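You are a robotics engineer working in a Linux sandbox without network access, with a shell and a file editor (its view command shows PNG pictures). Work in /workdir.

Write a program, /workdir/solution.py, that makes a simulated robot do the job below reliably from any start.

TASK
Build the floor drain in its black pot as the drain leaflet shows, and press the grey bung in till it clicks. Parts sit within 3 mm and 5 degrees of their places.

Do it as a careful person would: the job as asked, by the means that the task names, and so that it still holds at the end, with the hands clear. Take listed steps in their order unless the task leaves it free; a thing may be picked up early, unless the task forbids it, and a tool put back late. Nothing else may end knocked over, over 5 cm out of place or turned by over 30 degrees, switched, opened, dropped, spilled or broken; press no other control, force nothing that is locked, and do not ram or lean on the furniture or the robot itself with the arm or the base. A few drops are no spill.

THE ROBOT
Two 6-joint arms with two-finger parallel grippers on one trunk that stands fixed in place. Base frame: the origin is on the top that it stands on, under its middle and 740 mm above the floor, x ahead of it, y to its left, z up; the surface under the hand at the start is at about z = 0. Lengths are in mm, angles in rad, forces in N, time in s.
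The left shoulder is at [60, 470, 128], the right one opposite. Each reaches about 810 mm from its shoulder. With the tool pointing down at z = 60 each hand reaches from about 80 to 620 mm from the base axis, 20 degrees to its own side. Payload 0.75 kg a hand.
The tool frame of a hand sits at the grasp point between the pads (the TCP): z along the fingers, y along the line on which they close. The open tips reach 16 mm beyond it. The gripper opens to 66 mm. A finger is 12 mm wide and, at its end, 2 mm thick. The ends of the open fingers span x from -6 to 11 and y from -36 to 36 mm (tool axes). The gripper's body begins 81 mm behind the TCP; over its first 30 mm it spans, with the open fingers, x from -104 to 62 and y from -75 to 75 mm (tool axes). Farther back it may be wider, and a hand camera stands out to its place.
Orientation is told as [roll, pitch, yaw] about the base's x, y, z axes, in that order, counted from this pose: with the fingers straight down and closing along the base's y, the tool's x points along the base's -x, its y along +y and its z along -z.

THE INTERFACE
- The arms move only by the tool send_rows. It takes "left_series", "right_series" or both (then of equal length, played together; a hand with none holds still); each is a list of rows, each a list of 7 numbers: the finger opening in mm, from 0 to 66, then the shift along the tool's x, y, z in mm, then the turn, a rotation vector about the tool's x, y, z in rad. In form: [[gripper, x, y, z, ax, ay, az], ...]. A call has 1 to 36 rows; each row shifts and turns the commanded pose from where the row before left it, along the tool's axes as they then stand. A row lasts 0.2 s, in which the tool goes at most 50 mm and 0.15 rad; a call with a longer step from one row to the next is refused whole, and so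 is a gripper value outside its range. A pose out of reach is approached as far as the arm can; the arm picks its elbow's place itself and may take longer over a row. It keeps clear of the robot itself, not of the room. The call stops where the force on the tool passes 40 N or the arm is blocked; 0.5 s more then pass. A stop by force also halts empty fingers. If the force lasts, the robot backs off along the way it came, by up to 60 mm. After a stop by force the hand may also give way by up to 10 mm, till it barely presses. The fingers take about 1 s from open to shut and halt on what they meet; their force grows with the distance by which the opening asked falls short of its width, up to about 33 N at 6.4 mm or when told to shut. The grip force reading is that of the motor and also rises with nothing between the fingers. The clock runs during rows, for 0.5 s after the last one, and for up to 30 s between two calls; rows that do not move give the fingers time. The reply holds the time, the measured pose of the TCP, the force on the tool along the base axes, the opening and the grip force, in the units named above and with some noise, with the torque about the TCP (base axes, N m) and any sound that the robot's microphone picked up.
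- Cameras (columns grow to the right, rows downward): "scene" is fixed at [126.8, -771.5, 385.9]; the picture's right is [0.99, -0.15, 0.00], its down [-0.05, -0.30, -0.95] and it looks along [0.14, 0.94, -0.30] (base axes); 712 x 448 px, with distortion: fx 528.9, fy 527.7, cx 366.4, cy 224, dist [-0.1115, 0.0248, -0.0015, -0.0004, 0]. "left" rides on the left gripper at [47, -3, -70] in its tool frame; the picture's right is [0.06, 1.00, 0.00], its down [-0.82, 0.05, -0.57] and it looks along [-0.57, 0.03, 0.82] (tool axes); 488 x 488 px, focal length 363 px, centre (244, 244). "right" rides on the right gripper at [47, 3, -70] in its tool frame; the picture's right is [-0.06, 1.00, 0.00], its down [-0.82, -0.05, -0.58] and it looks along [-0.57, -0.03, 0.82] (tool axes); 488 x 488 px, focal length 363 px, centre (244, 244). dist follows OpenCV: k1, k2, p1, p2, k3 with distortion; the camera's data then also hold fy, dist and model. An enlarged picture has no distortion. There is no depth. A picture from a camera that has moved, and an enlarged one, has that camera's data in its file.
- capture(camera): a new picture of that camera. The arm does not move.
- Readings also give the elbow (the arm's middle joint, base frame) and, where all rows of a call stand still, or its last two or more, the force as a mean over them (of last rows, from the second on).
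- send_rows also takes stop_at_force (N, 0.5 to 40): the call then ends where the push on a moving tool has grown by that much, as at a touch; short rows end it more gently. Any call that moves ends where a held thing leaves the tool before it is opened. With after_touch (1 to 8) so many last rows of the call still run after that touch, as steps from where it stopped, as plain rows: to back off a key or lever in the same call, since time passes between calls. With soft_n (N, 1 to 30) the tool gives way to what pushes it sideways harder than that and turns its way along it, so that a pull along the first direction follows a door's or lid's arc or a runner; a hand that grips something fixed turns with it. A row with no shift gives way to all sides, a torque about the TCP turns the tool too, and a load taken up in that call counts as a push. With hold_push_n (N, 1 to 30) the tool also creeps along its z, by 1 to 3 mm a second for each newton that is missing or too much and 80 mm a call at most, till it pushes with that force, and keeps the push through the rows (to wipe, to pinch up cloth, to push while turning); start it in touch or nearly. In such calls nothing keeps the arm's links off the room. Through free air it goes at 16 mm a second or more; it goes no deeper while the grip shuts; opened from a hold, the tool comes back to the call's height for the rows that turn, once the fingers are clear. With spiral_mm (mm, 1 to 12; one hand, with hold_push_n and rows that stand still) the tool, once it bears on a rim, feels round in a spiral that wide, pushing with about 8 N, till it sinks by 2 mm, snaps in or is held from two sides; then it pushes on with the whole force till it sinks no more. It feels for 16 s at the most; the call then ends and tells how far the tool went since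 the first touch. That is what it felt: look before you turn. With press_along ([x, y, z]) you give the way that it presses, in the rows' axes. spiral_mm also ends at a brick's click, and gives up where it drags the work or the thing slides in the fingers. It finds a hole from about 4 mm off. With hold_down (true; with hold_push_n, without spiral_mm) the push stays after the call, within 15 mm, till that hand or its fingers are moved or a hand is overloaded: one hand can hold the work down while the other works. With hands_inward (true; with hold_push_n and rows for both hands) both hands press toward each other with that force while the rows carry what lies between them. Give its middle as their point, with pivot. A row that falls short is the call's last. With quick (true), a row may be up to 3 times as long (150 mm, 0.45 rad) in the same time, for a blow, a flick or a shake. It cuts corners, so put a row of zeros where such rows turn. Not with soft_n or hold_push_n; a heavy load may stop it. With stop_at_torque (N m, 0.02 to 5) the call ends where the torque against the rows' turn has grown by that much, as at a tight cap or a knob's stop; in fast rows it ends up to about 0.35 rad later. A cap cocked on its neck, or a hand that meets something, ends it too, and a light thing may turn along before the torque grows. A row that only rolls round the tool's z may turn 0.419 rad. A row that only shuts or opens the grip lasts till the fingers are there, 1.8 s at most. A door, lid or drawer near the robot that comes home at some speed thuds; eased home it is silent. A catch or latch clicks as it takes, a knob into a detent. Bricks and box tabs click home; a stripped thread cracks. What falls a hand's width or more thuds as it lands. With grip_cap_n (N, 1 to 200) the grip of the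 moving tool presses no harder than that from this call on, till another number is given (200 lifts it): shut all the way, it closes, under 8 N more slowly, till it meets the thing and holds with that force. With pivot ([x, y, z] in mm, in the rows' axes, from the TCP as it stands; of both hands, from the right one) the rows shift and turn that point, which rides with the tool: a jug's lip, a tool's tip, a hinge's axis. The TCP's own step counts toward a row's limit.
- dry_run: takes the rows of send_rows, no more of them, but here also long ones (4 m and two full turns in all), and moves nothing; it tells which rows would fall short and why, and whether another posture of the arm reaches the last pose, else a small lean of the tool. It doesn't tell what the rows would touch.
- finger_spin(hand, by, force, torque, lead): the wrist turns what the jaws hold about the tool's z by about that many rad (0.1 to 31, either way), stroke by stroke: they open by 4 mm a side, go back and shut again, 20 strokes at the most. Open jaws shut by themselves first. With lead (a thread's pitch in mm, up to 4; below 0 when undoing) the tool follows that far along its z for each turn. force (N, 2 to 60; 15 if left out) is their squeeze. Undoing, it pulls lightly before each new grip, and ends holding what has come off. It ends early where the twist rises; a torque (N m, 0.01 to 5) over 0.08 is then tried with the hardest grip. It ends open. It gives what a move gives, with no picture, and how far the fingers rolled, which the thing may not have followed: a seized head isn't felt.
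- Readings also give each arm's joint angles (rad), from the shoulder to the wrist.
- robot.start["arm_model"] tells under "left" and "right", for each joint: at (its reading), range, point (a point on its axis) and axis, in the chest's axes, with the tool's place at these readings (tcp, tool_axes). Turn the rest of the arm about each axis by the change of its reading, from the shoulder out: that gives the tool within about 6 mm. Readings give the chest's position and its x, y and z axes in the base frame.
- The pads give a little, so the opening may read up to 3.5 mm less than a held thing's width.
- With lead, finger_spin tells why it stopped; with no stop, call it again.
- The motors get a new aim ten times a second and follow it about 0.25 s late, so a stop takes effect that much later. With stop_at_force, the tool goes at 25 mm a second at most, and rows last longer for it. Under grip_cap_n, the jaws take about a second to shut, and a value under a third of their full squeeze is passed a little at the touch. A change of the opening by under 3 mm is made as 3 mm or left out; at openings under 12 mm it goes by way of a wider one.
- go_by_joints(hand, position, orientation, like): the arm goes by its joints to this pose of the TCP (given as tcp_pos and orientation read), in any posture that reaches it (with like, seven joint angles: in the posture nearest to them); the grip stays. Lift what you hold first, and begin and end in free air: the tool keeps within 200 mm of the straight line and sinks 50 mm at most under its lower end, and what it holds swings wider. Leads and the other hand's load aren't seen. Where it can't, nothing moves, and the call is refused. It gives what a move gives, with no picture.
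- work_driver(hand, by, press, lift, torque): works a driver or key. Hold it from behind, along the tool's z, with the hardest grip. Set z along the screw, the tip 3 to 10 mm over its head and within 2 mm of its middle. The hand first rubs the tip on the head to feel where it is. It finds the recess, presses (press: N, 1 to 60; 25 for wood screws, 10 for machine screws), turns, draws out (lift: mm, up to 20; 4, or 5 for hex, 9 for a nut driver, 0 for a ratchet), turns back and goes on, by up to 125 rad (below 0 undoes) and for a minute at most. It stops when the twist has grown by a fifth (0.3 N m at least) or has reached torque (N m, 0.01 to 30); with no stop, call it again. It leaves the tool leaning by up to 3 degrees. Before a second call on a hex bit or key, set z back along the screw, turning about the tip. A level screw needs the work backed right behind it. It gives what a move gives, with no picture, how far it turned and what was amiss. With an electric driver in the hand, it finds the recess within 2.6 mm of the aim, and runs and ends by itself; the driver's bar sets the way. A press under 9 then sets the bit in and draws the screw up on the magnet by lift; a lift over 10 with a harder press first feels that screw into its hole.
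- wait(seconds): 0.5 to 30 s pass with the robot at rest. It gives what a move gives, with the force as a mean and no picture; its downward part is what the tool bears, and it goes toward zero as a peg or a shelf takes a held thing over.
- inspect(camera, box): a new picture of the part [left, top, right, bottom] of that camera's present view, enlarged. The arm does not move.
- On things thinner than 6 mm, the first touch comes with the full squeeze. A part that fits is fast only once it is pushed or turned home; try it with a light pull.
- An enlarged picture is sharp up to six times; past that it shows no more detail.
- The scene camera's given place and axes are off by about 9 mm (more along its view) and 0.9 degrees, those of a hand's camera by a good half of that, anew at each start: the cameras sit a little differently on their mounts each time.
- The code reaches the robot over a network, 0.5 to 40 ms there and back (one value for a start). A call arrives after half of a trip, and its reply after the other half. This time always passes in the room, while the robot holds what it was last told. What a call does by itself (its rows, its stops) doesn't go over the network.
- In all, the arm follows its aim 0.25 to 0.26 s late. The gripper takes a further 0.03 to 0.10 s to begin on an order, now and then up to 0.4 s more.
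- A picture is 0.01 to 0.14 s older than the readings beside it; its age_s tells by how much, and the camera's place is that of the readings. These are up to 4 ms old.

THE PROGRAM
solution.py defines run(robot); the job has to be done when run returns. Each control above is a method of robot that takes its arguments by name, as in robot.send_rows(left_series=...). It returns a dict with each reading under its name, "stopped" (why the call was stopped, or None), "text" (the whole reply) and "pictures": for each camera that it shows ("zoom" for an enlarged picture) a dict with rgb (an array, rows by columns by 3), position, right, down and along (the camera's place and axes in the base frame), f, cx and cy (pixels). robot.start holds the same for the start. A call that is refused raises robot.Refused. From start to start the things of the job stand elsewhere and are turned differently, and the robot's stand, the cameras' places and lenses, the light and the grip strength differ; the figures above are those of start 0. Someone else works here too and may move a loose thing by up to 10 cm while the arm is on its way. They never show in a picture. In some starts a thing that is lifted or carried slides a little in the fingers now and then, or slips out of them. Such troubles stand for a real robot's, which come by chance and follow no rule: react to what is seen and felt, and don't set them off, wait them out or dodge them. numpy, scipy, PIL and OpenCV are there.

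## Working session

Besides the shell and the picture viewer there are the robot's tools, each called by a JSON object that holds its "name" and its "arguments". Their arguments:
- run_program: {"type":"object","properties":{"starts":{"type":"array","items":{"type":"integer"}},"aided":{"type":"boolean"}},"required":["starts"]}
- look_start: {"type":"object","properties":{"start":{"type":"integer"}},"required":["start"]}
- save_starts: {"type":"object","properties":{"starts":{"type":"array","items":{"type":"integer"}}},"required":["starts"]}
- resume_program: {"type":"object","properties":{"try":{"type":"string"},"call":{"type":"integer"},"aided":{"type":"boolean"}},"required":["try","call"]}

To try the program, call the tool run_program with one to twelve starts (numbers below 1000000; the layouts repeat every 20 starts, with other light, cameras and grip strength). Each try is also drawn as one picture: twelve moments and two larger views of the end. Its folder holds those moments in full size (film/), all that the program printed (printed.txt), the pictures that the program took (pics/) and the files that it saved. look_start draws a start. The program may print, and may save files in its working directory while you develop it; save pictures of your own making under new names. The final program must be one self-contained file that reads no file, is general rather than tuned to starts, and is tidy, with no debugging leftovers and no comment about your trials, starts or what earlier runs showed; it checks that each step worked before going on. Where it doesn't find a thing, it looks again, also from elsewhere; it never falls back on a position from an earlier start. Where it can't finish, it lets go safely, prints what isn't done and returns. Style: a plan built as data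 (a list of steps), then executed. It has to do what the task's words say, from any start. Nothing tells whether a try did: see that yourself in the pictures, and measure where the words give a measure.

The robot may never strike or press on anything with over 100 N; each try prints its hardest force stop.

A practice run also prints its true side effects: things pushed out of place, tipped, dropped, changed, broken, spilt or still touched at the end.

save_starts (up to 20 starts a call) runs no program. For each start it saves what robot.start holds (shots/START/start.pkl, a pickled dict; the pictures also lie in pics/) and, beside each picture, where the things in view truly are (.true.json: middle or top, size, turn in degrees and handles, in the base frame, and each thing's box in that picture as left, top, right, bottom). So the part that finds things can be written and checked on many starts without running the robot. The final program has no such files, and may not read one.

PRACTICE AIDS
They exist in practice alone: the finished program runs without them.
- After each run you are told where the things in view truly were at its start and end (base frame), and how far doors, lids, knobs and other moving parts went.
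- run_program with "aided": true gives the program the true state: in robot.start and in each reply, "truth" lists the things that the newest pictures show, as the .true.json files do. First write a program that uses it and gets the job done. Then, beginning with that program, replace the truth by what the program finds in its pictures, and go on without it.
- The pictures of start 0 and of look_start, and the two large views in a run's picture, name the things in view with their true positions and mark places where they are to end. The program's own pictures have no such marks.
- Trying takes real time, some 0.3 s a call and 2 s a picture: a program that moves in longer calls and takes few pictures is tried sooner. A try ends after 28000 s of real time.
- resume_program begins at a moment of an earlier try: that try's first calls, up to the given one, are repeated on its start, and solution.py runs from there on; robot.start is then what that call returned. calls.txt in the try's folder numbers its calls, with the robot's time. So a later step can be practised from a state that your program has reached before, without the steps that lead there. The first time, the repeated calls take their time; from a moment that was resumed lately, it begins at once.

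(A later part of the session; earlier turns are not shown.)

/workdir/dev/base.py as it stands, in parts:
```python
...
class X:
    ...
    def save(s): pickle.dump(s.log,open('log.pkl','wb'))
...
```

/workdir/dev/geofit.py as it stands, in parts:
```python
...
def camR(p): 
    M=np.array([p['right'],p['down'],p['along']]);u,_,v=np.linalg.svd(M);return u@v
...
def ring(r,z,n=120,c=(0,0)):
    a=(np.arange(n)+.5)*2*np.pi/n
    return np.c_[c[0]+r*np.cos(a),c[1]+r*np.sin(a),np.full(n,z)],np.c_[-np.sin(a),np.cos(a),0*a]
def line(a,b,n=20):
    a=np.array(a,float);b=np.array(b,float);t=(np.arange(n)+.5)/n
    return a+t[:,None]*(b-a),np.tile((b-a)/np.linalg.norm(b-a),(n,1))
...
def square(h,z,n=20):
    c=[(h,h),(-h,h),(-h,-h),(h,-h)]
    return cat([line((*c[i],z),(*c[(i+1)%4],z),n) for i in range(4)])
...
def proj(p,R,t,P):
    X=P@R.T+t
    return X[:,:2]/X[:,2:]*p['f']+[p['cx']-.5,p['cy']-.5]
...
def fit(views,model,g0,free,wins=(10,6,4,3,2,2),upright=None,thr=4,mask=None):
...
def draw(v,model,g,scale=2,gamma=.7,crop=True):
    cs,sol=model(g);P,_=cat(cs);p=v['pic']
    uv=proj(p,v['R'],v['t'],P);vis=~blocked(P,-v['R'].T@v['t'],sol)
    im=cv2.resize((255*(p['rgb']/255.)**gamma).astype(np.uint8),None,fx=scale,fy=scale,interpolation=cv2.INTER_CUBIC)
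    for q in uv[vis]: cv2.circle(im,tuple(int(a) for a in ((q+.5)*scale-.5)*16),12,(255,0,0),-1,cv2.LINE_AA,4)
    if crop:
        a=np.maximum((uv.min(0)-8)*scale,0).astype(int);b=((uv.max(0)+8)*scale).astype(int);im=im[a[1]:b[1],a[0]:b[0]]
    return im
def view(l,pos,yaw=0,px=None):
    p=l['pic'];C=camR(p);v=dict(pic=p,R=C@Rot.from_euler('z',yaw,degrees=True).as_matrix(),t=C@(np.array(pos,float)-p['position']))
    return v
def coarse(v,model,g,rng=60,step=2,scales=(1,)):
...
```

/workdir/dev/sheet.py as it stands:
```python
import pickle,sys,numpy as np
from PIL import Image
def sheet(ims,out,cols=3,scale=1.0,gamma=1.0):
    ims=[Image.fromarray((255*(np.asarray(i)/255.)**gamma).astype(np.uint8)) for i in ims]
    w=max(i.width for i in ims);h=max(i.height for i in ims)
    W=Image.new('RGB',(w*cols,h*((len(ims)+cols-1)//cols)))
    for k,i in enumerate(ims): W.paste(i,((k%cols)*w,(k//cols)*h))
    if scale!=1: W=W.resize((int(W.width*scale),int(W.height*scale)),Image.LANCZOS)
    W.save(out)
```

{"name": "run_program", "arguments": {"starts": [12], "aided": true}}

```text
start 12: the program ran to its end; ended at 133 s after 160 calls; force stops 0; side effects: none; picture: runs/005_start12/film.png
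truly, at the start (base frame, mm): trap cup middle [156.0, 114.0, 33.0], turned 85.0 degrees; rubber collar middle [164.0, 250.0, 18.0], turned 66.0 degrees; square frame middle [358.0, 209.0, 28.0], turned -85.0 degrees; dip tube middle [205.0, -85.0, 40.0], turned -90.0 degrees; hair basket middle [195.0, -210.0, 19.0], turned -90.0 degrees; steel grate middle [356.0, -133.0, 26.0], turned -23.0 degrees; hose bung middle [235.0, -300.0, 15.0], turned -16.0 degrees; drain pot middle [279.0, 50.0, 40.0], turned -90.0 degrees; drain board middle [290.0, 50.0, 13.0], turned -90.0 degrees; drain leaflet middle [560.0, 50.0, 133.0], turned -90.0 degrees; microfibre cloth middle [359.0, -433.0, 20.0], its own corners [[332.0, -333.0, 3.0], [339.0, -473.0, 2.0], [327.0, -526.0, 27.0], [450.0, -321.0, 2.0]], 31% lying open
truly, at the end (base frame, mm): trap cup middle [156.0, 114.0, 33.0], turned 85.0 degrees; rubber collar middle [164.0, 250.0, 18.0], turned 66.0 degrees; square frame middle [358.0, 209.0, 28.0], turned -85.0 degrees; dip tube middle [205.0, -85.0, 40.0], turned -90.0 degrees; hair basket middle [195.0, -210.0, 19.0], turned -90.0 degrees; steel grate middle [356.0, -133.0, 26.0], turned -23.0 degrees; hose bung middle [235.0, -300.0, 15.0], turned -16.0 degrees; drain pot middle [279.0, 50.0, 40.0], turned -90.0 degrees; microfibre cloth middle [359.0, -433.0, 20.0], its own corners [[332.0, -333.0, 3.0], [339.0, -473.0, 2.0], [327.0, -526.0, 27.0], [450.0, -321.0, 2.0]], 31% lying open; drain board middle [290.0, 50.0, 13.0], turned -90.0 degrees; drain leaflet middle [560.0, 50.0, 133.0], turned -90.0 degrees
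50. 130.] err [2.2 0.8 1.9] [ 0.29 -0.11  0.06] F [1.6, -3.6, 0.1] t 6.2
left go [144. 250.  83.] err [ 1.6 -1.7  4.4] [-1.15 -0.58  0.05] F [0.3, -0.3, 2.6] t 7.9
left go [164. 250. 170.] err [-0.3  1.7 -3.3] [-0.12 -0.52 -0.4 ] F [-1.6, 0.8, -2.7] t 9.5
left go [358. 209. 170.] err [-3.1  2.7  2.7] [-0.4  -0.4  -0.12] F [-4.3, 4.0, -1.8] t 11.6
left go [328. 209. 130.] err [ 3.1  0.3 -4. ] [ 0.52  0.57 -0.  ] F [4.2, -4.5, 1.2] t 12.5
left go [338. 209.  93.] err [ 0.9  0.8 -4.3] [0.35 0.92 0.59] F [4.5, -5.1, -0.6] t 14.1
left go [358. 209. 170.] err [-2.9  1.2  2.9] [-0.4  -0.51 -0.29] F [-4.7, 4.2, -2.4] t 15.7
left go [250. 250. 260.] err [ 3.2 -1.9 -2.8] [-0.11  0.11 -0.11] F [3.6, -3.2, 2.3] t 17.4
right go [ 356. -133.  170.] err [-4.  -3.3  3. ] [-0.06  0.11  0.  ] F [-5.0, -5.8, -2.1] t 19.5
right go [ 326. -133.  130.] err [ 1.1  0.8 -6.3] [-0.8   0.69  0.  ] F [3.9, 6.3, 0.3] t 20.4
right go [ 336. -133.   91.] err [ 0.9  0.3 -5.3] [-0.71  0.57 -0.38] F [2.9, 6.7, 0.8] t 22.0
right go [ 356. -133.  170.] err [-3.3 -1.2  2.1] [ 0.29 -0.51  0.29] F [-5.5, -6.1, -3.0] t 23.6
right go [ 235. -300.  170.] err [ 3.8  1.5 -0.7] [ 0.4  -0.23  0.34] F [2.6, 3.3, 0.7] t 25.9
right go [ 205. -300.  130.] err [ 2.9 -0.5  1. ] [0.23 0.   0.17] F [3.3, 3.1, 1.7] t 26.8
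right go [ 215. -300.   80.] err [1.8 0.9 4.6] [ 1.16 -0.07 -0.57] F [0.6, 1.0, 3.5] t 28.3
right go [ 235. -300.  170.] err [-0.9 -2.4 -0.9] [ 0.4  -0.57  0.12] F [-3.2, -3.6, -3.0] t 29.9
right go [205. -85. 170.] err [ 0.4 -4.1  0.4] [ 0.23 -0.4   0.  ] F [-1.4, -5.9, -3.0] t 32.2
right go [175. -85. 130.] err [2.2 0.3 5.8] [ 0.63 -0.57  0.  ] F [0.6, 1.8, 2.7] t 33.2
right go [185. -85. 105.] err [0.9 1.4 7.8] [ 0.95 -0.07 -0.45] F [0.2, 1.7, 2.9] t 34.8
right go [205. -85. 170.] err [-0.8 -3.5 -1. ] [-0.17 -0.92  0.17] F [-0.9, -4.7, -2.7] t 36.3
right go [ 250. -250.  260.] err [ 0.5  2.9 -3.5] [0. 0. 0.] F [3.1, 3.7, 2.6] t 38.4
left go [250.  50. 200.] err [-0.3  4.2  3.5] [-0.52 -0.4  -0.12] F [-2.4, 6.3, -3.1] t 40.7
left go [250.  50. 160.] err [0.8 1.6 7.6] [-0.92 -0.63 -0.01] F [0.6, -1.9, 2.5] t 41.6
left go [250. 250. 260.] err [ 2.4 -3.5 -3.6] [ 0.11 -0.   -0.23] F [3.3, -5.0, 2.2] t 84.0
right go [250.  50. 200.] err [ -0.7 -14.6   4. ] [ 0.12 -0.23  0.23] F [-1.1, -5.1, -1.0] t 87.1
right go [250.  50. 160.] err [  0.  -12.5 -13.1] [-1.72  0.4   0.24] F [5.1, 14.5, 2.9] t 88.0
right go [ 250. -250.  260.] err [  2.2 -11.9   1. ] [ 0.23 -0.17  0.11] F [2.7, 4.1, 2.6] t 133.3
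```

```bash
cd /workdir; python3 -c "
import pickle,numpy as np
np.set_printoptions(linewidth=200,suppress=True)
D=pickle.load(open('runs/005_start12/fric.pkl','rb'))
for h,a,e,q,tau in D[:52]:
    print(h[0],'%6.3f'%a,np.round(e*1000).astype(int),np.round(np.array(q)[[0,1,3,4,5,6]]*1000).astype(int),np.round(tau,2))
for hh in('left','right'):
    E=np.array([d[2] for d in D if d[0]==hh]);T=np.array([d[4] for d in D if d[0]==hh])
    for j in range(6):
        k=np.polyfit(E[:,j],T[:,j],1);print(hh,j,np.round(k,2),np.round(np.std(np.polyval(k,E[:,j])-T[:,j]),3),np.round(np.ptp(E[:,j])/2*1000,1))
"
python3 -c "
import sys;sys.path.insert(0,'dev')
from sheet import *
L=pickle.load(open('runs/005_start12/log.pkl','rb'))
print([(i,l['tag']) for i,l in enumerate(L)])
sheet([L[i]['pic']['rgb'] for i in (1,2,3,4)],'v/a.png',cols=2,gamma=0.7)
sheet([L[i]['pic']['rgb'] for i in (7,9,11,13,15,17,19,21)],'v/b.png',cols=4,gamma=0.7)
"
```

```text
l  0.000 [ 2 20 -8  2  6  2] [1145  344 1307   -2 1473 1143] [ 0.01 -0.91 -0.51  0.02  0.14 -0.01]
l  0.004 [ 3 15 -4  7  7  2] [1147  344 1307   -2 1477 1147] [-0.45 -0.27  0.14 -0.19  0.16  0.  ]
l  0.008 [ 2 11 -5  5  9  2] [1152  344 1312    3 1478 1152] [-0.31 -0.42 -0.94 -0.17 -0.64  0.01]
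l  0.012 [ 0  7 -5  9 12  0] [1157  344 1318    3 1478 1157] [-0.62 -0.48 -1.34 -0.34 -0.87 -0.03]
l  0.016 [-1  3 -3 10  5 -1] [1162  344 1318    9 1489 1161] [ 0.31  0.01 -0.05  0.11 -0.14 -0.01]
l  0.020 [-2 -1 -2 11  8 -1] [1168  344 1321   10 1489 1166] [-0.43 -0.4  -0.84 -0.24 -0.54 -0.  ]
l  0.024 [ 0 -5  2  5  8  0] [1169  344 1323   19 1492 1168] [-0.14 -0.64 -1.44 -0.07 -0.88 -0.  ]
l  0.028 [-1 -8  2  8  3 -1] [1175  344 1325   23 1503 1175] [-0.03 -0.78 -1.18 -0.03 -0.63 -0.  ]
l  0.032 [ -1 -11   3   6   7  -1] [1180  344 1328   26 1503 1178] [-0.2  -0.43 -1.79 -0.11 -1.25 -0.  ]
l  0.036 [  0 -15  -1   7  10   0] [1182  344 1337   33 1503 1182] [-0.22 -0.11 -1.93 -0.11 -1.51  0.01]
l  0.040 [  0 -19   2   5   5  -1] [1187  342 1339   37 1511 1187] [ 0.15  0.27 -0.9   0.07 -0.95  0.03]
l  0.036 [ -4 -15  -2   1   1  -5] [1187  342 1339   37 1511 1187] [-0.26 -0.04 -1.19 -0.02 -0.86  0.02]
l  0.032 [ -5 -10  -7   7   2  -6] [1183  342 1339   26 1508 1183] [-0.24  0.61 -0.12 -0.05 -0.32  0.01]
l  0.028 [-6 -8 -8  3 -4 -7] [1180  342 1337   26 1508 1180] [0.08 0.78 1.53 0.06 0.83 0.03]
l  0.024 [ -4  -4 -11   1   0  -6] [1175  342 1337   24 1501 1175] [ 0.45  0.38  0.53  0.23  0.33 -0.04]
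l  0.020 [ -4   1 -14   2  -1  -4] [1169  342 1335   19 1499 1169] [-0.19  1.11  1.79 -0.04  0.85  0.04]
l  0.016 [ -4   5 -15   2  -1  -2] [1164  342 1332   16 1496 1162] [0.1  0.66 1.65 0.1  1.02 0.03]
l  0.012 [-5  8 -6  4 -6 -2] [1162  342 1319   10 1496 1159] [0.54 0.35 1.53 0.25 1.1  0.  ]
l  0.008 [ -6  13 -12   3  -4  -3] [1159  342 1319    7 1491 1155] [ 0.09 -0.    1.84  0.1   1.56  0.03]
l  0.004 [ -4  16 -13   0  -3  -1] [1154  344 1318    5 1485 1150] [-0.04  0.81  2.25  0.05  1.44  0.03]
l  0.000 [ -7  15 -12   5  -3  -3] [1152  349 1311   -5 1482 1150] [0.28 0.46 2.25 0.13 1.65 0.01]
l -0.004 [-6 13 -9  3 -1 -5] [1148  354 1306   -5 1475 1145] [0.01 0.98 2.64 0.08 1.71 0.03]
l -0.008 [-3 12 -5 -2 -5 -1] [1141  360 1297   -5 1477 1138] [ 0.53  0.83  2.6   0.26  1.67 -0.02]
l -0.012 [-7 15 -8  4 -4 -6] [1141  360 1295  -14 1471 1138] [-0.24  0.27  1.67 -0.07  1.32 -0.  ]
l -0.016 [-4 12 -8 -2 -6 -2] [1134  367 1290  -16 1470 1133] [-0.01  0.82  2.36  0.07  1.58  0.01]
l -0.020 [-4 11 -6  3 -4 -1] [1131  374 1285  -23 1463 1127] [-0.18  0.65  2.3  -0.01  1.53  0.02]
l -0.024 [ -4  13 -10   2   2   0] [1127  375 1283  -24 1454 1124] [ 0.04  0.34  1.18  0.08  0.88 -0.  ]
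l -0.028 [ -3  14 -12   0  -1   0] [1122  379 1281  -28 1454 1119] [-0.23  1.01  2.4  -0.    1.53  0.03]
l -0.032 [-5 14 -9  2 -4 -2] [1121  382 1274  -33 1450 1117] [0.05 0.76 2.4  0.11 1.58 0.01]
l -0.036 [-5 15 -9  6 -4 -3] [1117  387 1267  -40 1449 1115] [0.58 0.87 2.27 0.32 1.5  0.01]
l -0.040 [-4 15 -9  3 -1 -3] [1112  389 1265  -42 1440 1110] [0.32 0.21 1.48 0.22 1.2  0.03]
l -0.036 [ 0 11 -6  3  5  2] [1110  389 1265  -38 1440 1110] [0.08 0.13 0.41 0.02 0.17 0.02]
l -0.032 [2 6 0 8 9 2] [1112  389 1265  -38 1440 1114] [ 0.11 -0.48 -0.99 -0.03 -0.66 -0.01]
l -0.028 [4 3 0 4 5 4] [1115  389 1267  -31 1447 1115] [-0.23 -0.93 -1.17 -0.14 -0.58  0.  ]
l -0.024 [ 2 -2 -3  7  8  1] [1121  389 1278  -31 1447 1121] [-0.13 -0.43 -1.53 -0.08 -1.06  0.  ]
l -0.020 [ 1 -6  0  8 -1  2] [1126  389 1279  -28 1461 1124] [-0.04 -0.31 -0.66 -0.07 -0.33 -0.03]
l -0.016 [  2 -10   1   5   5   4] [1127  389 1281  -21 1459 1126] [ 0.43 -0.48 -1.23  0.09 -0.83 -0.03]
l -0.012 [  1 -13  -2   8  10   2] [1133  389 1288  -21 1459 1131] [ 0.21 -0.36 -1.92  0.02 -1.41 -0.03]
l -0.008 [  2 -18   1   6   3   4] [1136  389 1292  -12 1468 1133] [-0.29  0.11 -0.97 -0.15 -0.93  0.  ]
l -0.004 [  3 -22   1   8   3   4] [1140  387 1297  -12 1470 1136] [-0.1  -0.12 -2.11 -0.14 -1.65 -0.03]
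l -0.000 [  4 -24  -1   2   3   5] [1143  386 1302   -2 1475 1141] [-0.17  0.06 -1.43 -0.12 -1.26 -0.03]
l  0.030 [  1 -24   1  12   7   1] [1175  358 1328   19 1501 1175] [-0.2  -0.13 -2.1  -0.11 -1.68 -0.01]
l -0.030 [ -4  18 -17   0   0  -6] [1121  377 1285  -28 1449 1122] [-0.08  0.75  2.42  0.06  1.67  0.02]
l  0.015 [  4 -28   5   6   7   3] [1157  375 1311    9 1487 1157] [ 0.03 -0.05 -2.33 -0.03 -1.93 -0.03]
l -0.015 [-3  3 -3 -1 -9 -4] [1134  375 1286  -14 1475 1134] [-0.46 -0.    1.34 -0.08  1.14  0.05]
l  0.040 [  2 -26   2  10  11   3] [1183  351 1337   33 1504 1182] [-0.04  0.04 -2.   -0.06 -1.66 -0.06]
l  0.000 [-5 11 -8  0 -4 -5] [1150  353 1307    2 1484 1150] [-0.17  0.84  2.33 -0.01  1.51  0.04]
l -0.040 [-5 12 -9  1 -4 -6] [1112  391 1267  -40 1442 1114] [-0.07  0.45  2.1   0.07  1.55  0.01]
l  0.000 [  5 -24  -1   5   9   3] [1140  386 1302   -3 1470 1141] [ 0.39 -0.32 -2.43  0.11 -1.89 -0.04]
l  0.060 [  4 -23  -2   8  12   2] [1203  330 1360   58 1520 1204] [-0.27 -0.17 -2.14 -0.17 -1.68 -0.05]
l -0.060 [ -2  20 -18  -2  -5   0] [1091  407 1250  -54 1426 1089] [-0.04  0.9   2.35  0.11  1.57  0.02]
l  0.000 [  1 -24   1  11  10   3] [1145  387 1300  -10 1470 1143] [ 0.3  -0.6  -2.46  0.06 -1.79 -0.05]
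left 0 [-10.7   -0.03] 0.266 6.5
left 1 [15.06  0.13] 0.501 24.2
left 2 [-260.87   -1.17] 0.97 11.2
left 3 [-16.96   0.08] 0.116 7.4
left 4 [-190.67    0.51] 0.647 10.8
left 5 [-4.69 -0.  ] 0.021 6.2
right 0 [-39.28   0.22] 0.29 4.8
right 1 [37.1  -2.54] 0.986 30.2
right 2 [-69.86 -10.96] 2.1 27.4
right 3 [-11.59   0.07] 0.117 7.9
right 4 [-185.42   11.97] 1.527 13.7
right 5 [-1.05  0.01] 0.02 8.9
[(0, 'rubber collar'), (1, 'square frame'), (2, 'dip tube'), (3, 'steel grate'), (4, 'hose bung'), (5, 'drain pot'), (6, 'rubber collar'), (7, 'rubber collar zoom'), (8, 'rubber collar'), (9, 'rubber collar zoom'), (10, 'square frame'), (11, 'square frame zoom'), (12, 'square frame'), (13, 'square frame zoom'), (14, 'steel grate'), (15, 'steel grate zoom'), (16, 'steel grate'), (17, 'steel grate zoom'), (18, 'hose bung'), (19, 'hose bung zoom'), (20, 'hose bung'), (21, 'hose bung zoom'), (22, 'dip tube'), (23, 'dip tube zoom'), (24, 'dip tube'), (25, 'dip tube zoom')]
```

View /workdir/v/a.png

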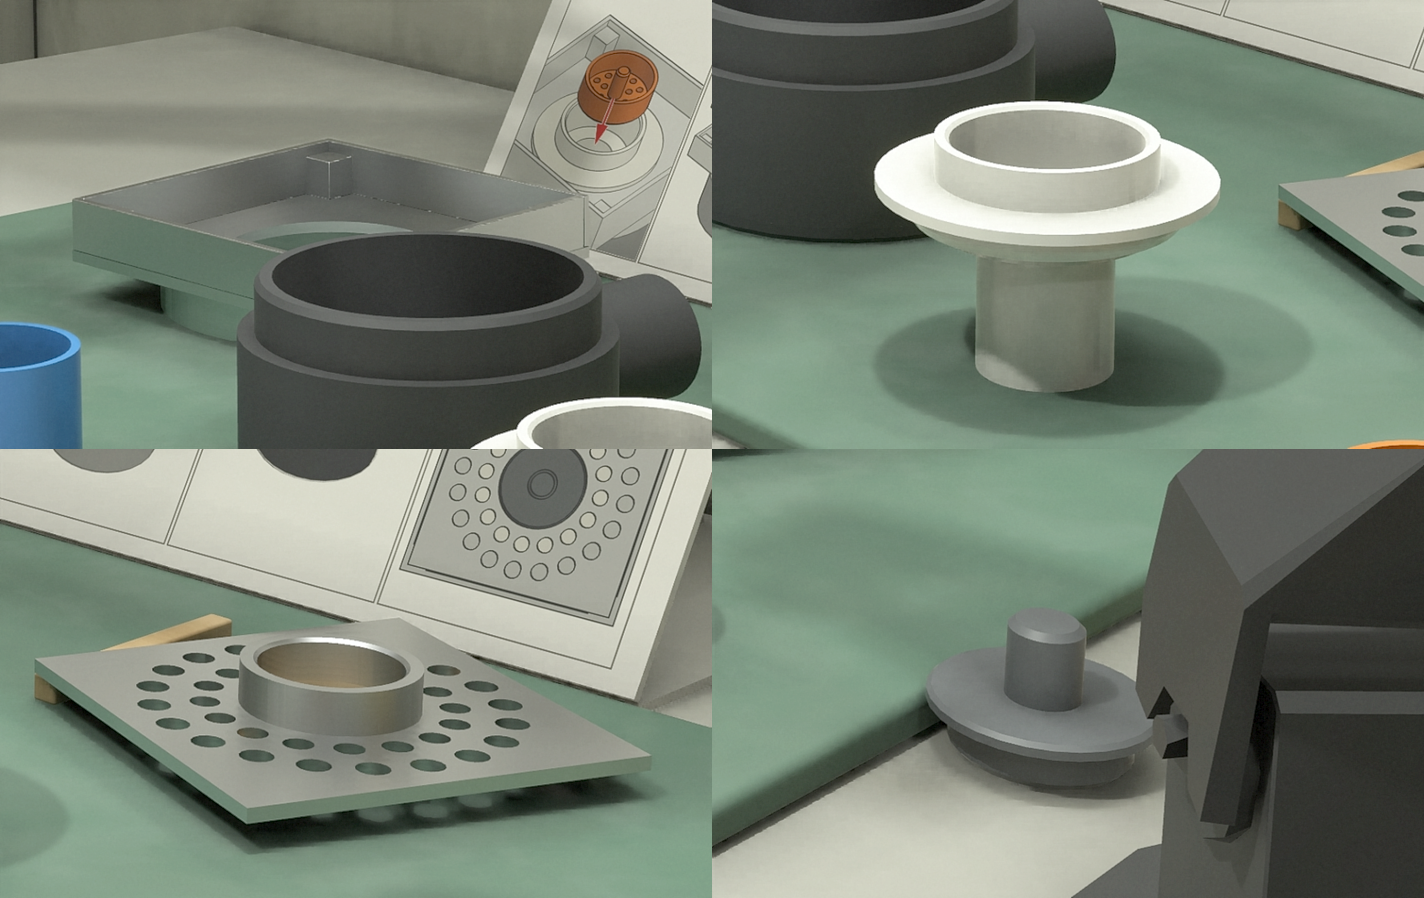

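View /workdir/v/b.png

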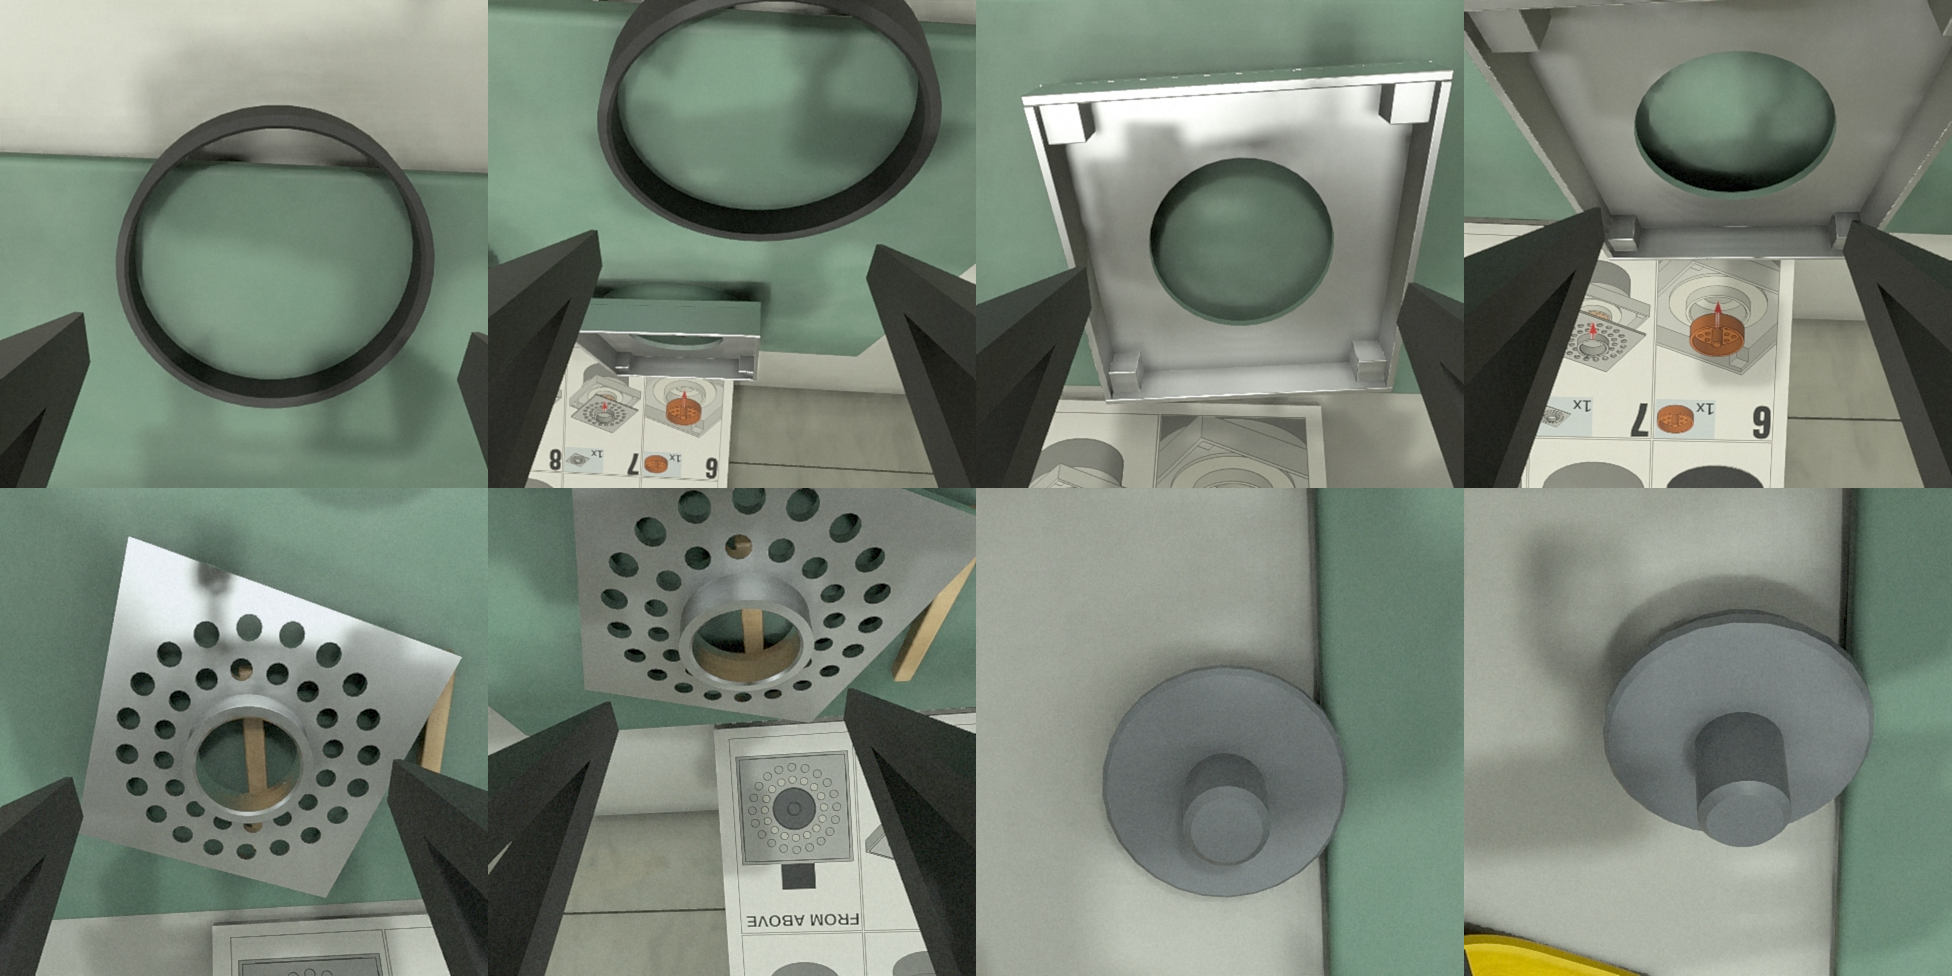

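```bash
cd /workdir; cat > dev/geo3.py <<'E'
from geofit import *
from sheet import sheet
A=pickle.load(open('runs/004_start0/log.pkl','rb'));B=pickle.load(open('runs/005_start12/log.pkl','rb'))
def collar(g): return [ring(53.5,0),ring(53.5,16),ring(g['ri'],16),ring(g['ri'],g['zc'])],[(g['ri'],53.5,g['zc'],16),(g['ri']+1.5,53.5,0,16)]
def grate(g):
    cs=[square(58.5,0),square(58.5,g['t']),ring(g['ro'],g['t']),ring(g['ro'],16),ring(g['rt'],16),ring(g['ri'],g['zc']),ring(g['ri'],0)]
    return cs,[(g['ri'],58.5,0,g['t'],'rs'),(g['ri'],g['ro'],0,g['zc']),(g['rt'],g['ro'],0,16)]
def frame(g):
    cs=[square(62,g['z0']),square(62,36),square(g['w'],36),square(g['w'],g['zf']),ring(g['rh'],g['zf']),ring(g['rh'],g['z0']),ring(g['rs'],0)]
    so=[(g['w'],62,g['z0'],36,'ss'),(g['rh'],62,g['z0'],g['zf'],'rs'),(g['rs']-3,g['rs'],0,g['z0'])]
    for a in(-1,1):
        for b in(-1,1):
            c=g['b'];w=g['w']
            cs+=[line((a*c,b*c,g['zb']),(a*c,b*w,g['zb']),5),line((a*c,b*c,g['zb']),(a*w,b*c,g['zb']),5)]
            so.append((0,(w-c)/2,g['zf'],g['zb'],'ss',(a*(w+c)/2,b*(w+c)/2)))
    return cs,so
def sv(l,pos,yaw,err=(0,0,0),off=(0,0,0)):
    v=view(l,np.array(pos)+off,yaw);C=camR(l['pic']);Q=C@Rot.from_rotvec(err,degrees=True).as_matrix()@C.T
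    v['R']=Q@v['R'];v['t']=Q@v['t'];return v
J=[(collar,dict(ri=49.7,zc=1.5),[sv(A[1],[194,256,10],0,off=(-11,13,-12)),sv(A[9],[194,256,10],0,(3.5,0,2)),sv(B[7],[164,250,10],0,(3,0,0)),sv(B[9],[164,250,10],0,(3,0,0))]),
(grate,dict(t=4,ro=22,rt=19.5,ri=18,zc=14.5),[sv(A[5],[415,-145,18],0,off=(-7,10,-9)),sv(B[3],[356,-133,18],-23),sv(B[15],[356,-133,18],-23),sv(B[17],[356,-133,18],-23),sv(A[14],[415,-145,18],0,(-1.2,-2,-3))]),
(frame,dict(z0=14,w=59.5,zf=18,rh=33,rs=43,b=47.5,zb=32),[sv(A[2],[420,200,10],0,off=(-11,11,-11)),sv(B[1],[358,209,10],5),sv(B[11],[358,209,10],5,(3,0,0)),sv(B[13],[358,209,10],5,(3,0,0)),sv(A[10],[420,200,10],0,(3.5,0,2))])]
ims=[]
for m,g,V in J:
    for v in V:
        best=None
        for yaw in (-6,-3,0,3,6):
            u=dict(v);u['R']=v['R']@Rot.from_euler('z',yaw,degrees=True).as_matrix()
            coarse(u,m,g,rng=90,scales=np.arange(.94,1.07,.02));fit([u],m,g,[],wins=(10,6,4,3))
            s=(u['ok']&(abs(u['d'])<1)).sum()/u['vis'].sum()
            if best is None or s>best[0]: best=(s,u)
            if m is collar: break
        v.update(best[1])
    g=fit(V,m,g,list(g),wins=(5,4,3,3,2,2))
    print(m.__name__,{k:round(float(a),2) for k,a in g.items()},[round(float(np.median(abs(v['d'][v['ok']]))),2) for v in V])
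    for v in V[1:4]:
        im=draw(v,m,g,2);s=600/max(im.shape[:2]);ims.append(cv2.resize(im,None,fx=s,fy=s,interpolation=cv2.INTER_AREA))
    if m is grate:
        v=V[2];xs=np.arange(-60,60.01,.25);P=np.array([[x,y,g['t']] for y in xs for x in xs]);uv=proj(v['pic'],v['R'],v['t'],P).astype(np.float32).reshape(len(xs),len(xs),2)
        top=cv2.remap(v['pic']['rgb'],uv[...,0],uv[...,1],cv2.INTER_LINEAR)
        m_=(top[...,0]<70).astype(np.uint8);n,lab,st,ce=cv2.connectedComponentsWithStats(m_)
        c=(ce*.25-60);rr=np.hypot(*c.T);k=(st[:,4]>300)&(st[:,4]<1400)
        for i in sorted(np.where(k)[0],key=lambda i:(rr[i]>38,np.arctan2(c[i,1],c[i,0]))): print('(%.1f %.1f %.1f)'%(rr[i],np.degrees(np.arctan2(c[i,1],c[i,0])),np.sqrt(st[i,4]/np.pi)*.25),end=' ')
sheet(ims,'v/a.png',cols=3)
E
python3 dev/geo3.py
```

```text
collar {'ri': 49.32, 'zc': 2.27} [0.41, 0.31, 0.32, 0.48]
grate {'t': 4.0, 'ro': 24.0, 'rt': 20.4, 'ri': 19.37, 'zc': 14.94} [0.2, 0.14, 0.18, 0.16, 0.1]
(33.0 -179.9 4.0) (33.8 -156.8 3.4) (33.1 -135.0 4.0) (33.0 -112.5 4.1) (33.0 -90.0 4.1) (32.9 -67.5 4.2) (32.9 -45.1 4.2) (33.2 -22.6 4.0) (33.9 -0.2 3.6) (34.2 21.8 3.1) (33.7 45.2 3.6) (33.0 67.7 4.1) (32.9 90.1 4.1) (32.9 112.6 4.2) (33.0 135.1 4.1) (33.0 157.6 4.1) (46.9 -180.0 4.2) (46.9 -161.9 4.2) (65.9 -151.6 4.6) (46.9 -144.1 4.4) (47.0 -126.0 4.3) (47.0 -108.0 4.4) (47.0 -90.0 4.4) (47.0 -72.0 4.5) (47.0 -54.0 4.5) (47.0 -36.0 4.5) (47.0 -18.0 4.5) (47.0 -0.0 4.5) (47.0 17.9 4.4) (47.0 36.0 4.4) (47.0 54.1 4.4) (46.9 72.0 4.4) (46.9 90.1 4.5) (46.9 108.1 4.5) (46.9 126.1 4.5) (47.0 144.1 4.4) (68.8 149.8 3.6) (46.9 162.0 4.3) frame {'z0': 14.49, 'w': 59.17, 'zf': 18.33, 'rh': 33.38, 'rs': 40.7, 'b': 47.58, 'zb': 31.22} [0.31, 0.44, 0.43, 0.35, 0.19]
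```

View /workdir/v/a.png

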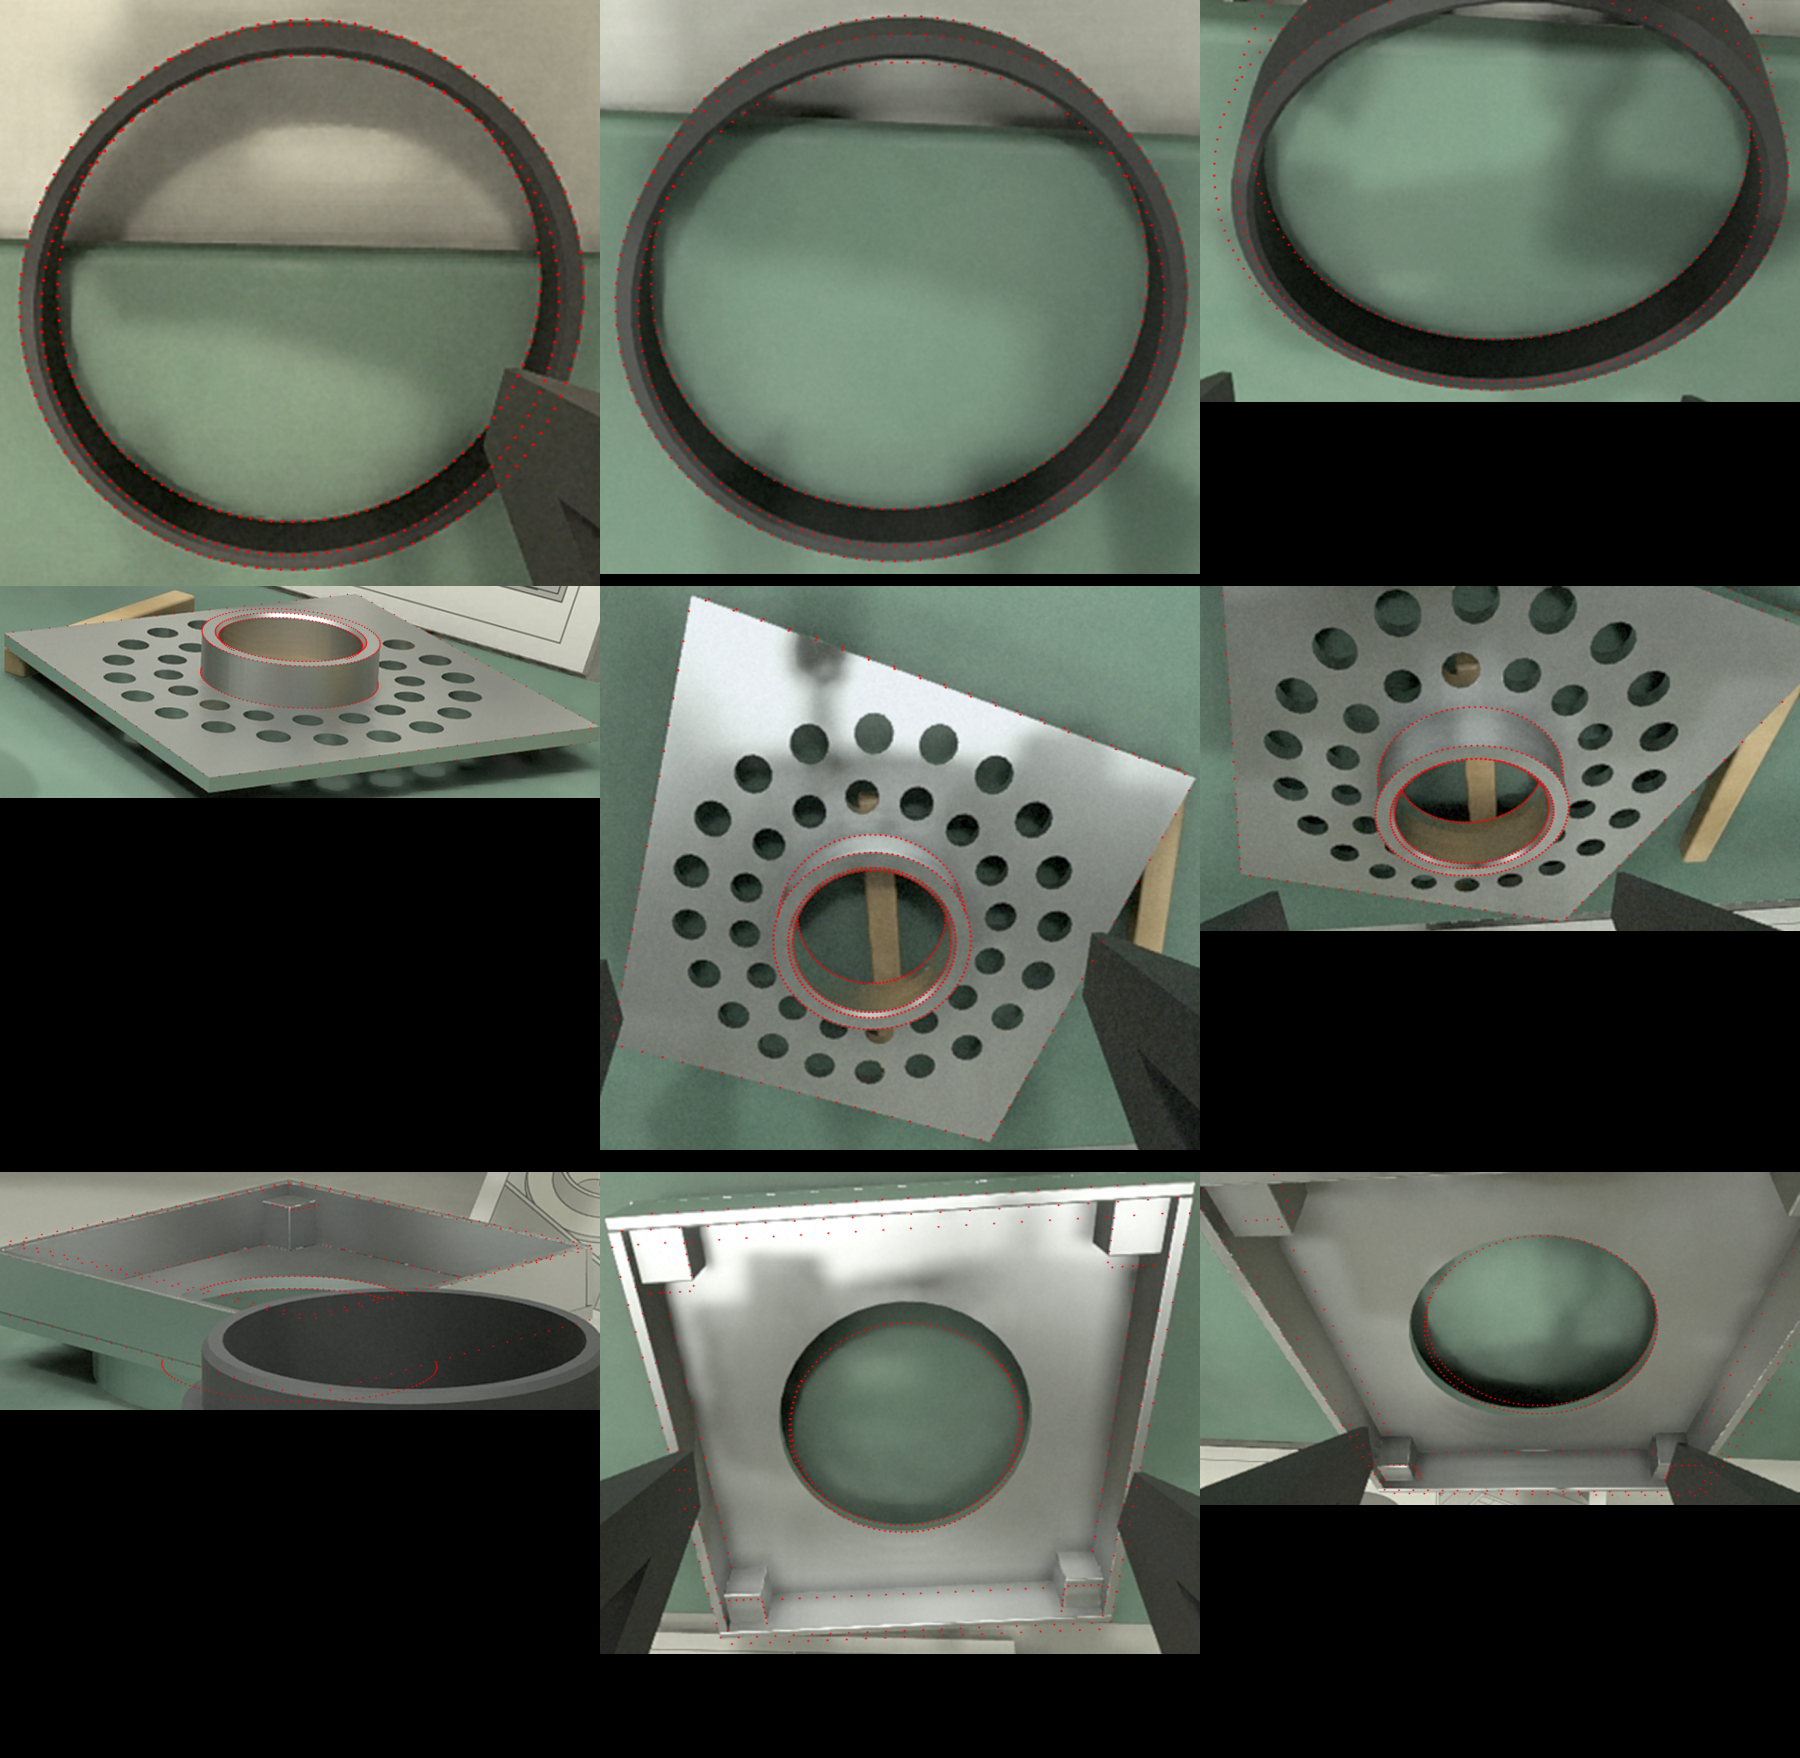

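```bash
cd /workdir; cat > dev/geo4.py <<'E'
from geofit import *
from sheet import sheet
A=pickle.load(open('runs/004_start0/log.pkl','rb'));B=pickle.load(open('runs/005_start12/log.pkl','rb'))
exec(open('dev/geo3.py').read().split('J=[')[0].split("\n",3)[3])
def pnp(l,pts,obj):
    p=l['pic'];K=np.array([[p['f'],0,p['cx']-.5],[0,p['f'],p['cy']-.5],[0,0,1]])
    _,r,t=cv2.solvePnP(np.array(obj,float),np.array(pts,float),K,None,flags=cv2.SOLVEPNP_SQPNP)
    return dict(pic=p,R=cv2.Rodrigues(r)[0],t=t[:,0])
v1=pnp(B[11],[(46,97),(477,71),(419,389),(131,402)],[(-62,-62,36),(-62,62,36),(62,62,36),(62,-62,36)])
v2=pnp(A[2],[(103,152),(433,137),(546,250),(188,268),(188,323),(545,314)],[(-62,62,36),(62,62,36),(62,-62,36),(-62,-62,36),(-62,-62,14),(62,-62,14)])
v3=pnp(A[8],[(173,265),(190,402),(378,413),(177,238)],[(-62,-62,36),(62,-62,36),(62,62,36),(-62,-62,14)])
g=dict(z0=14,w=59.5,zf=18,rh=35,rs=43,b=47.5,zb=32)
V=[v1,v2,v3]
g=fit(V,frame,g,list(g),wins=(5,4,3,3,2,2))
print({k:round(float(a),2) for k,a in g.items()},[round(float(np.median(abs(v['d'][v['ok']]))),2) for v in V])
ims=[]
for v in V[:2]:
    im=draw(v,frame,g,3);s=900/max(im.shape[:2]);ims.append(cv2.resize(im,None,fx=s,fy=s,interpolation=cv2.INTER_AREA))
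g=dict(ri=49.7,zc=1.5)
V=[sv(A[1],[194,256,10],0,off=(-11,13,-12)),sv(A[9],[194,256,10],0,(3.5,0,2)),sv(B[7],[164,250,10],0,(3,0,0)),sv(B[9],[164,250,10],0,(3,0,0))]
for v in V:
    v['rw']=np.array([3,3,3]);coarse(v,collar,g,rng=90,scales=np.arange(.94,1.07,.005));fit([v],collar,g,[],wins=(6,4,3));v['rw']=np.array([.3,.3,3])
g=fit(V,collar,g,list(g),wins=(5,4,3,3,2,2))
print({k:round(float(a),2) for k,a in g.items()},[round(float(np.median(abs(v['d'][v['ok']]))),2) for v in V])
for v in V: print(np.round(Rot.from_matrix(camR(v['pic']).T@v['R']).as_rotvec(degrees=True),1))
for v in V[0:3:2]:
    im=draw(v,collar,g,3);s=900/max(im.shape[:2]);ims.append(cv2.resize(im,None,fx=s,fy=s,interpolation=cv2.INTER_AREA))
sheet([ims[0],ims[3],ims[1],ims[2]],'v/a.png',cols=2)
from PIL import Image
im=Image.open('v/a.png');im.crop((0,0,1800,1350)).save('v/a.png')
E
python3 dev/geo4.py
```

```text
{'z0': 14.57, 'w': 59.12, 'zf': 18.49, 'rh': 35.82, 'rs': 40.79, 'b': 47.32, 'zb': 31.81} [0.18, 0.21, 0.11]
{'ri': 49.32, 'zc': 2.27} [0.42, 0.32, 0.31, 0.49]
[-0.8  0.7  0. ]
[ 3.5 -0.6  2.3]
[ 0.4 -0.3  0. ]
[ 1.9 -1.1  0.9]
```

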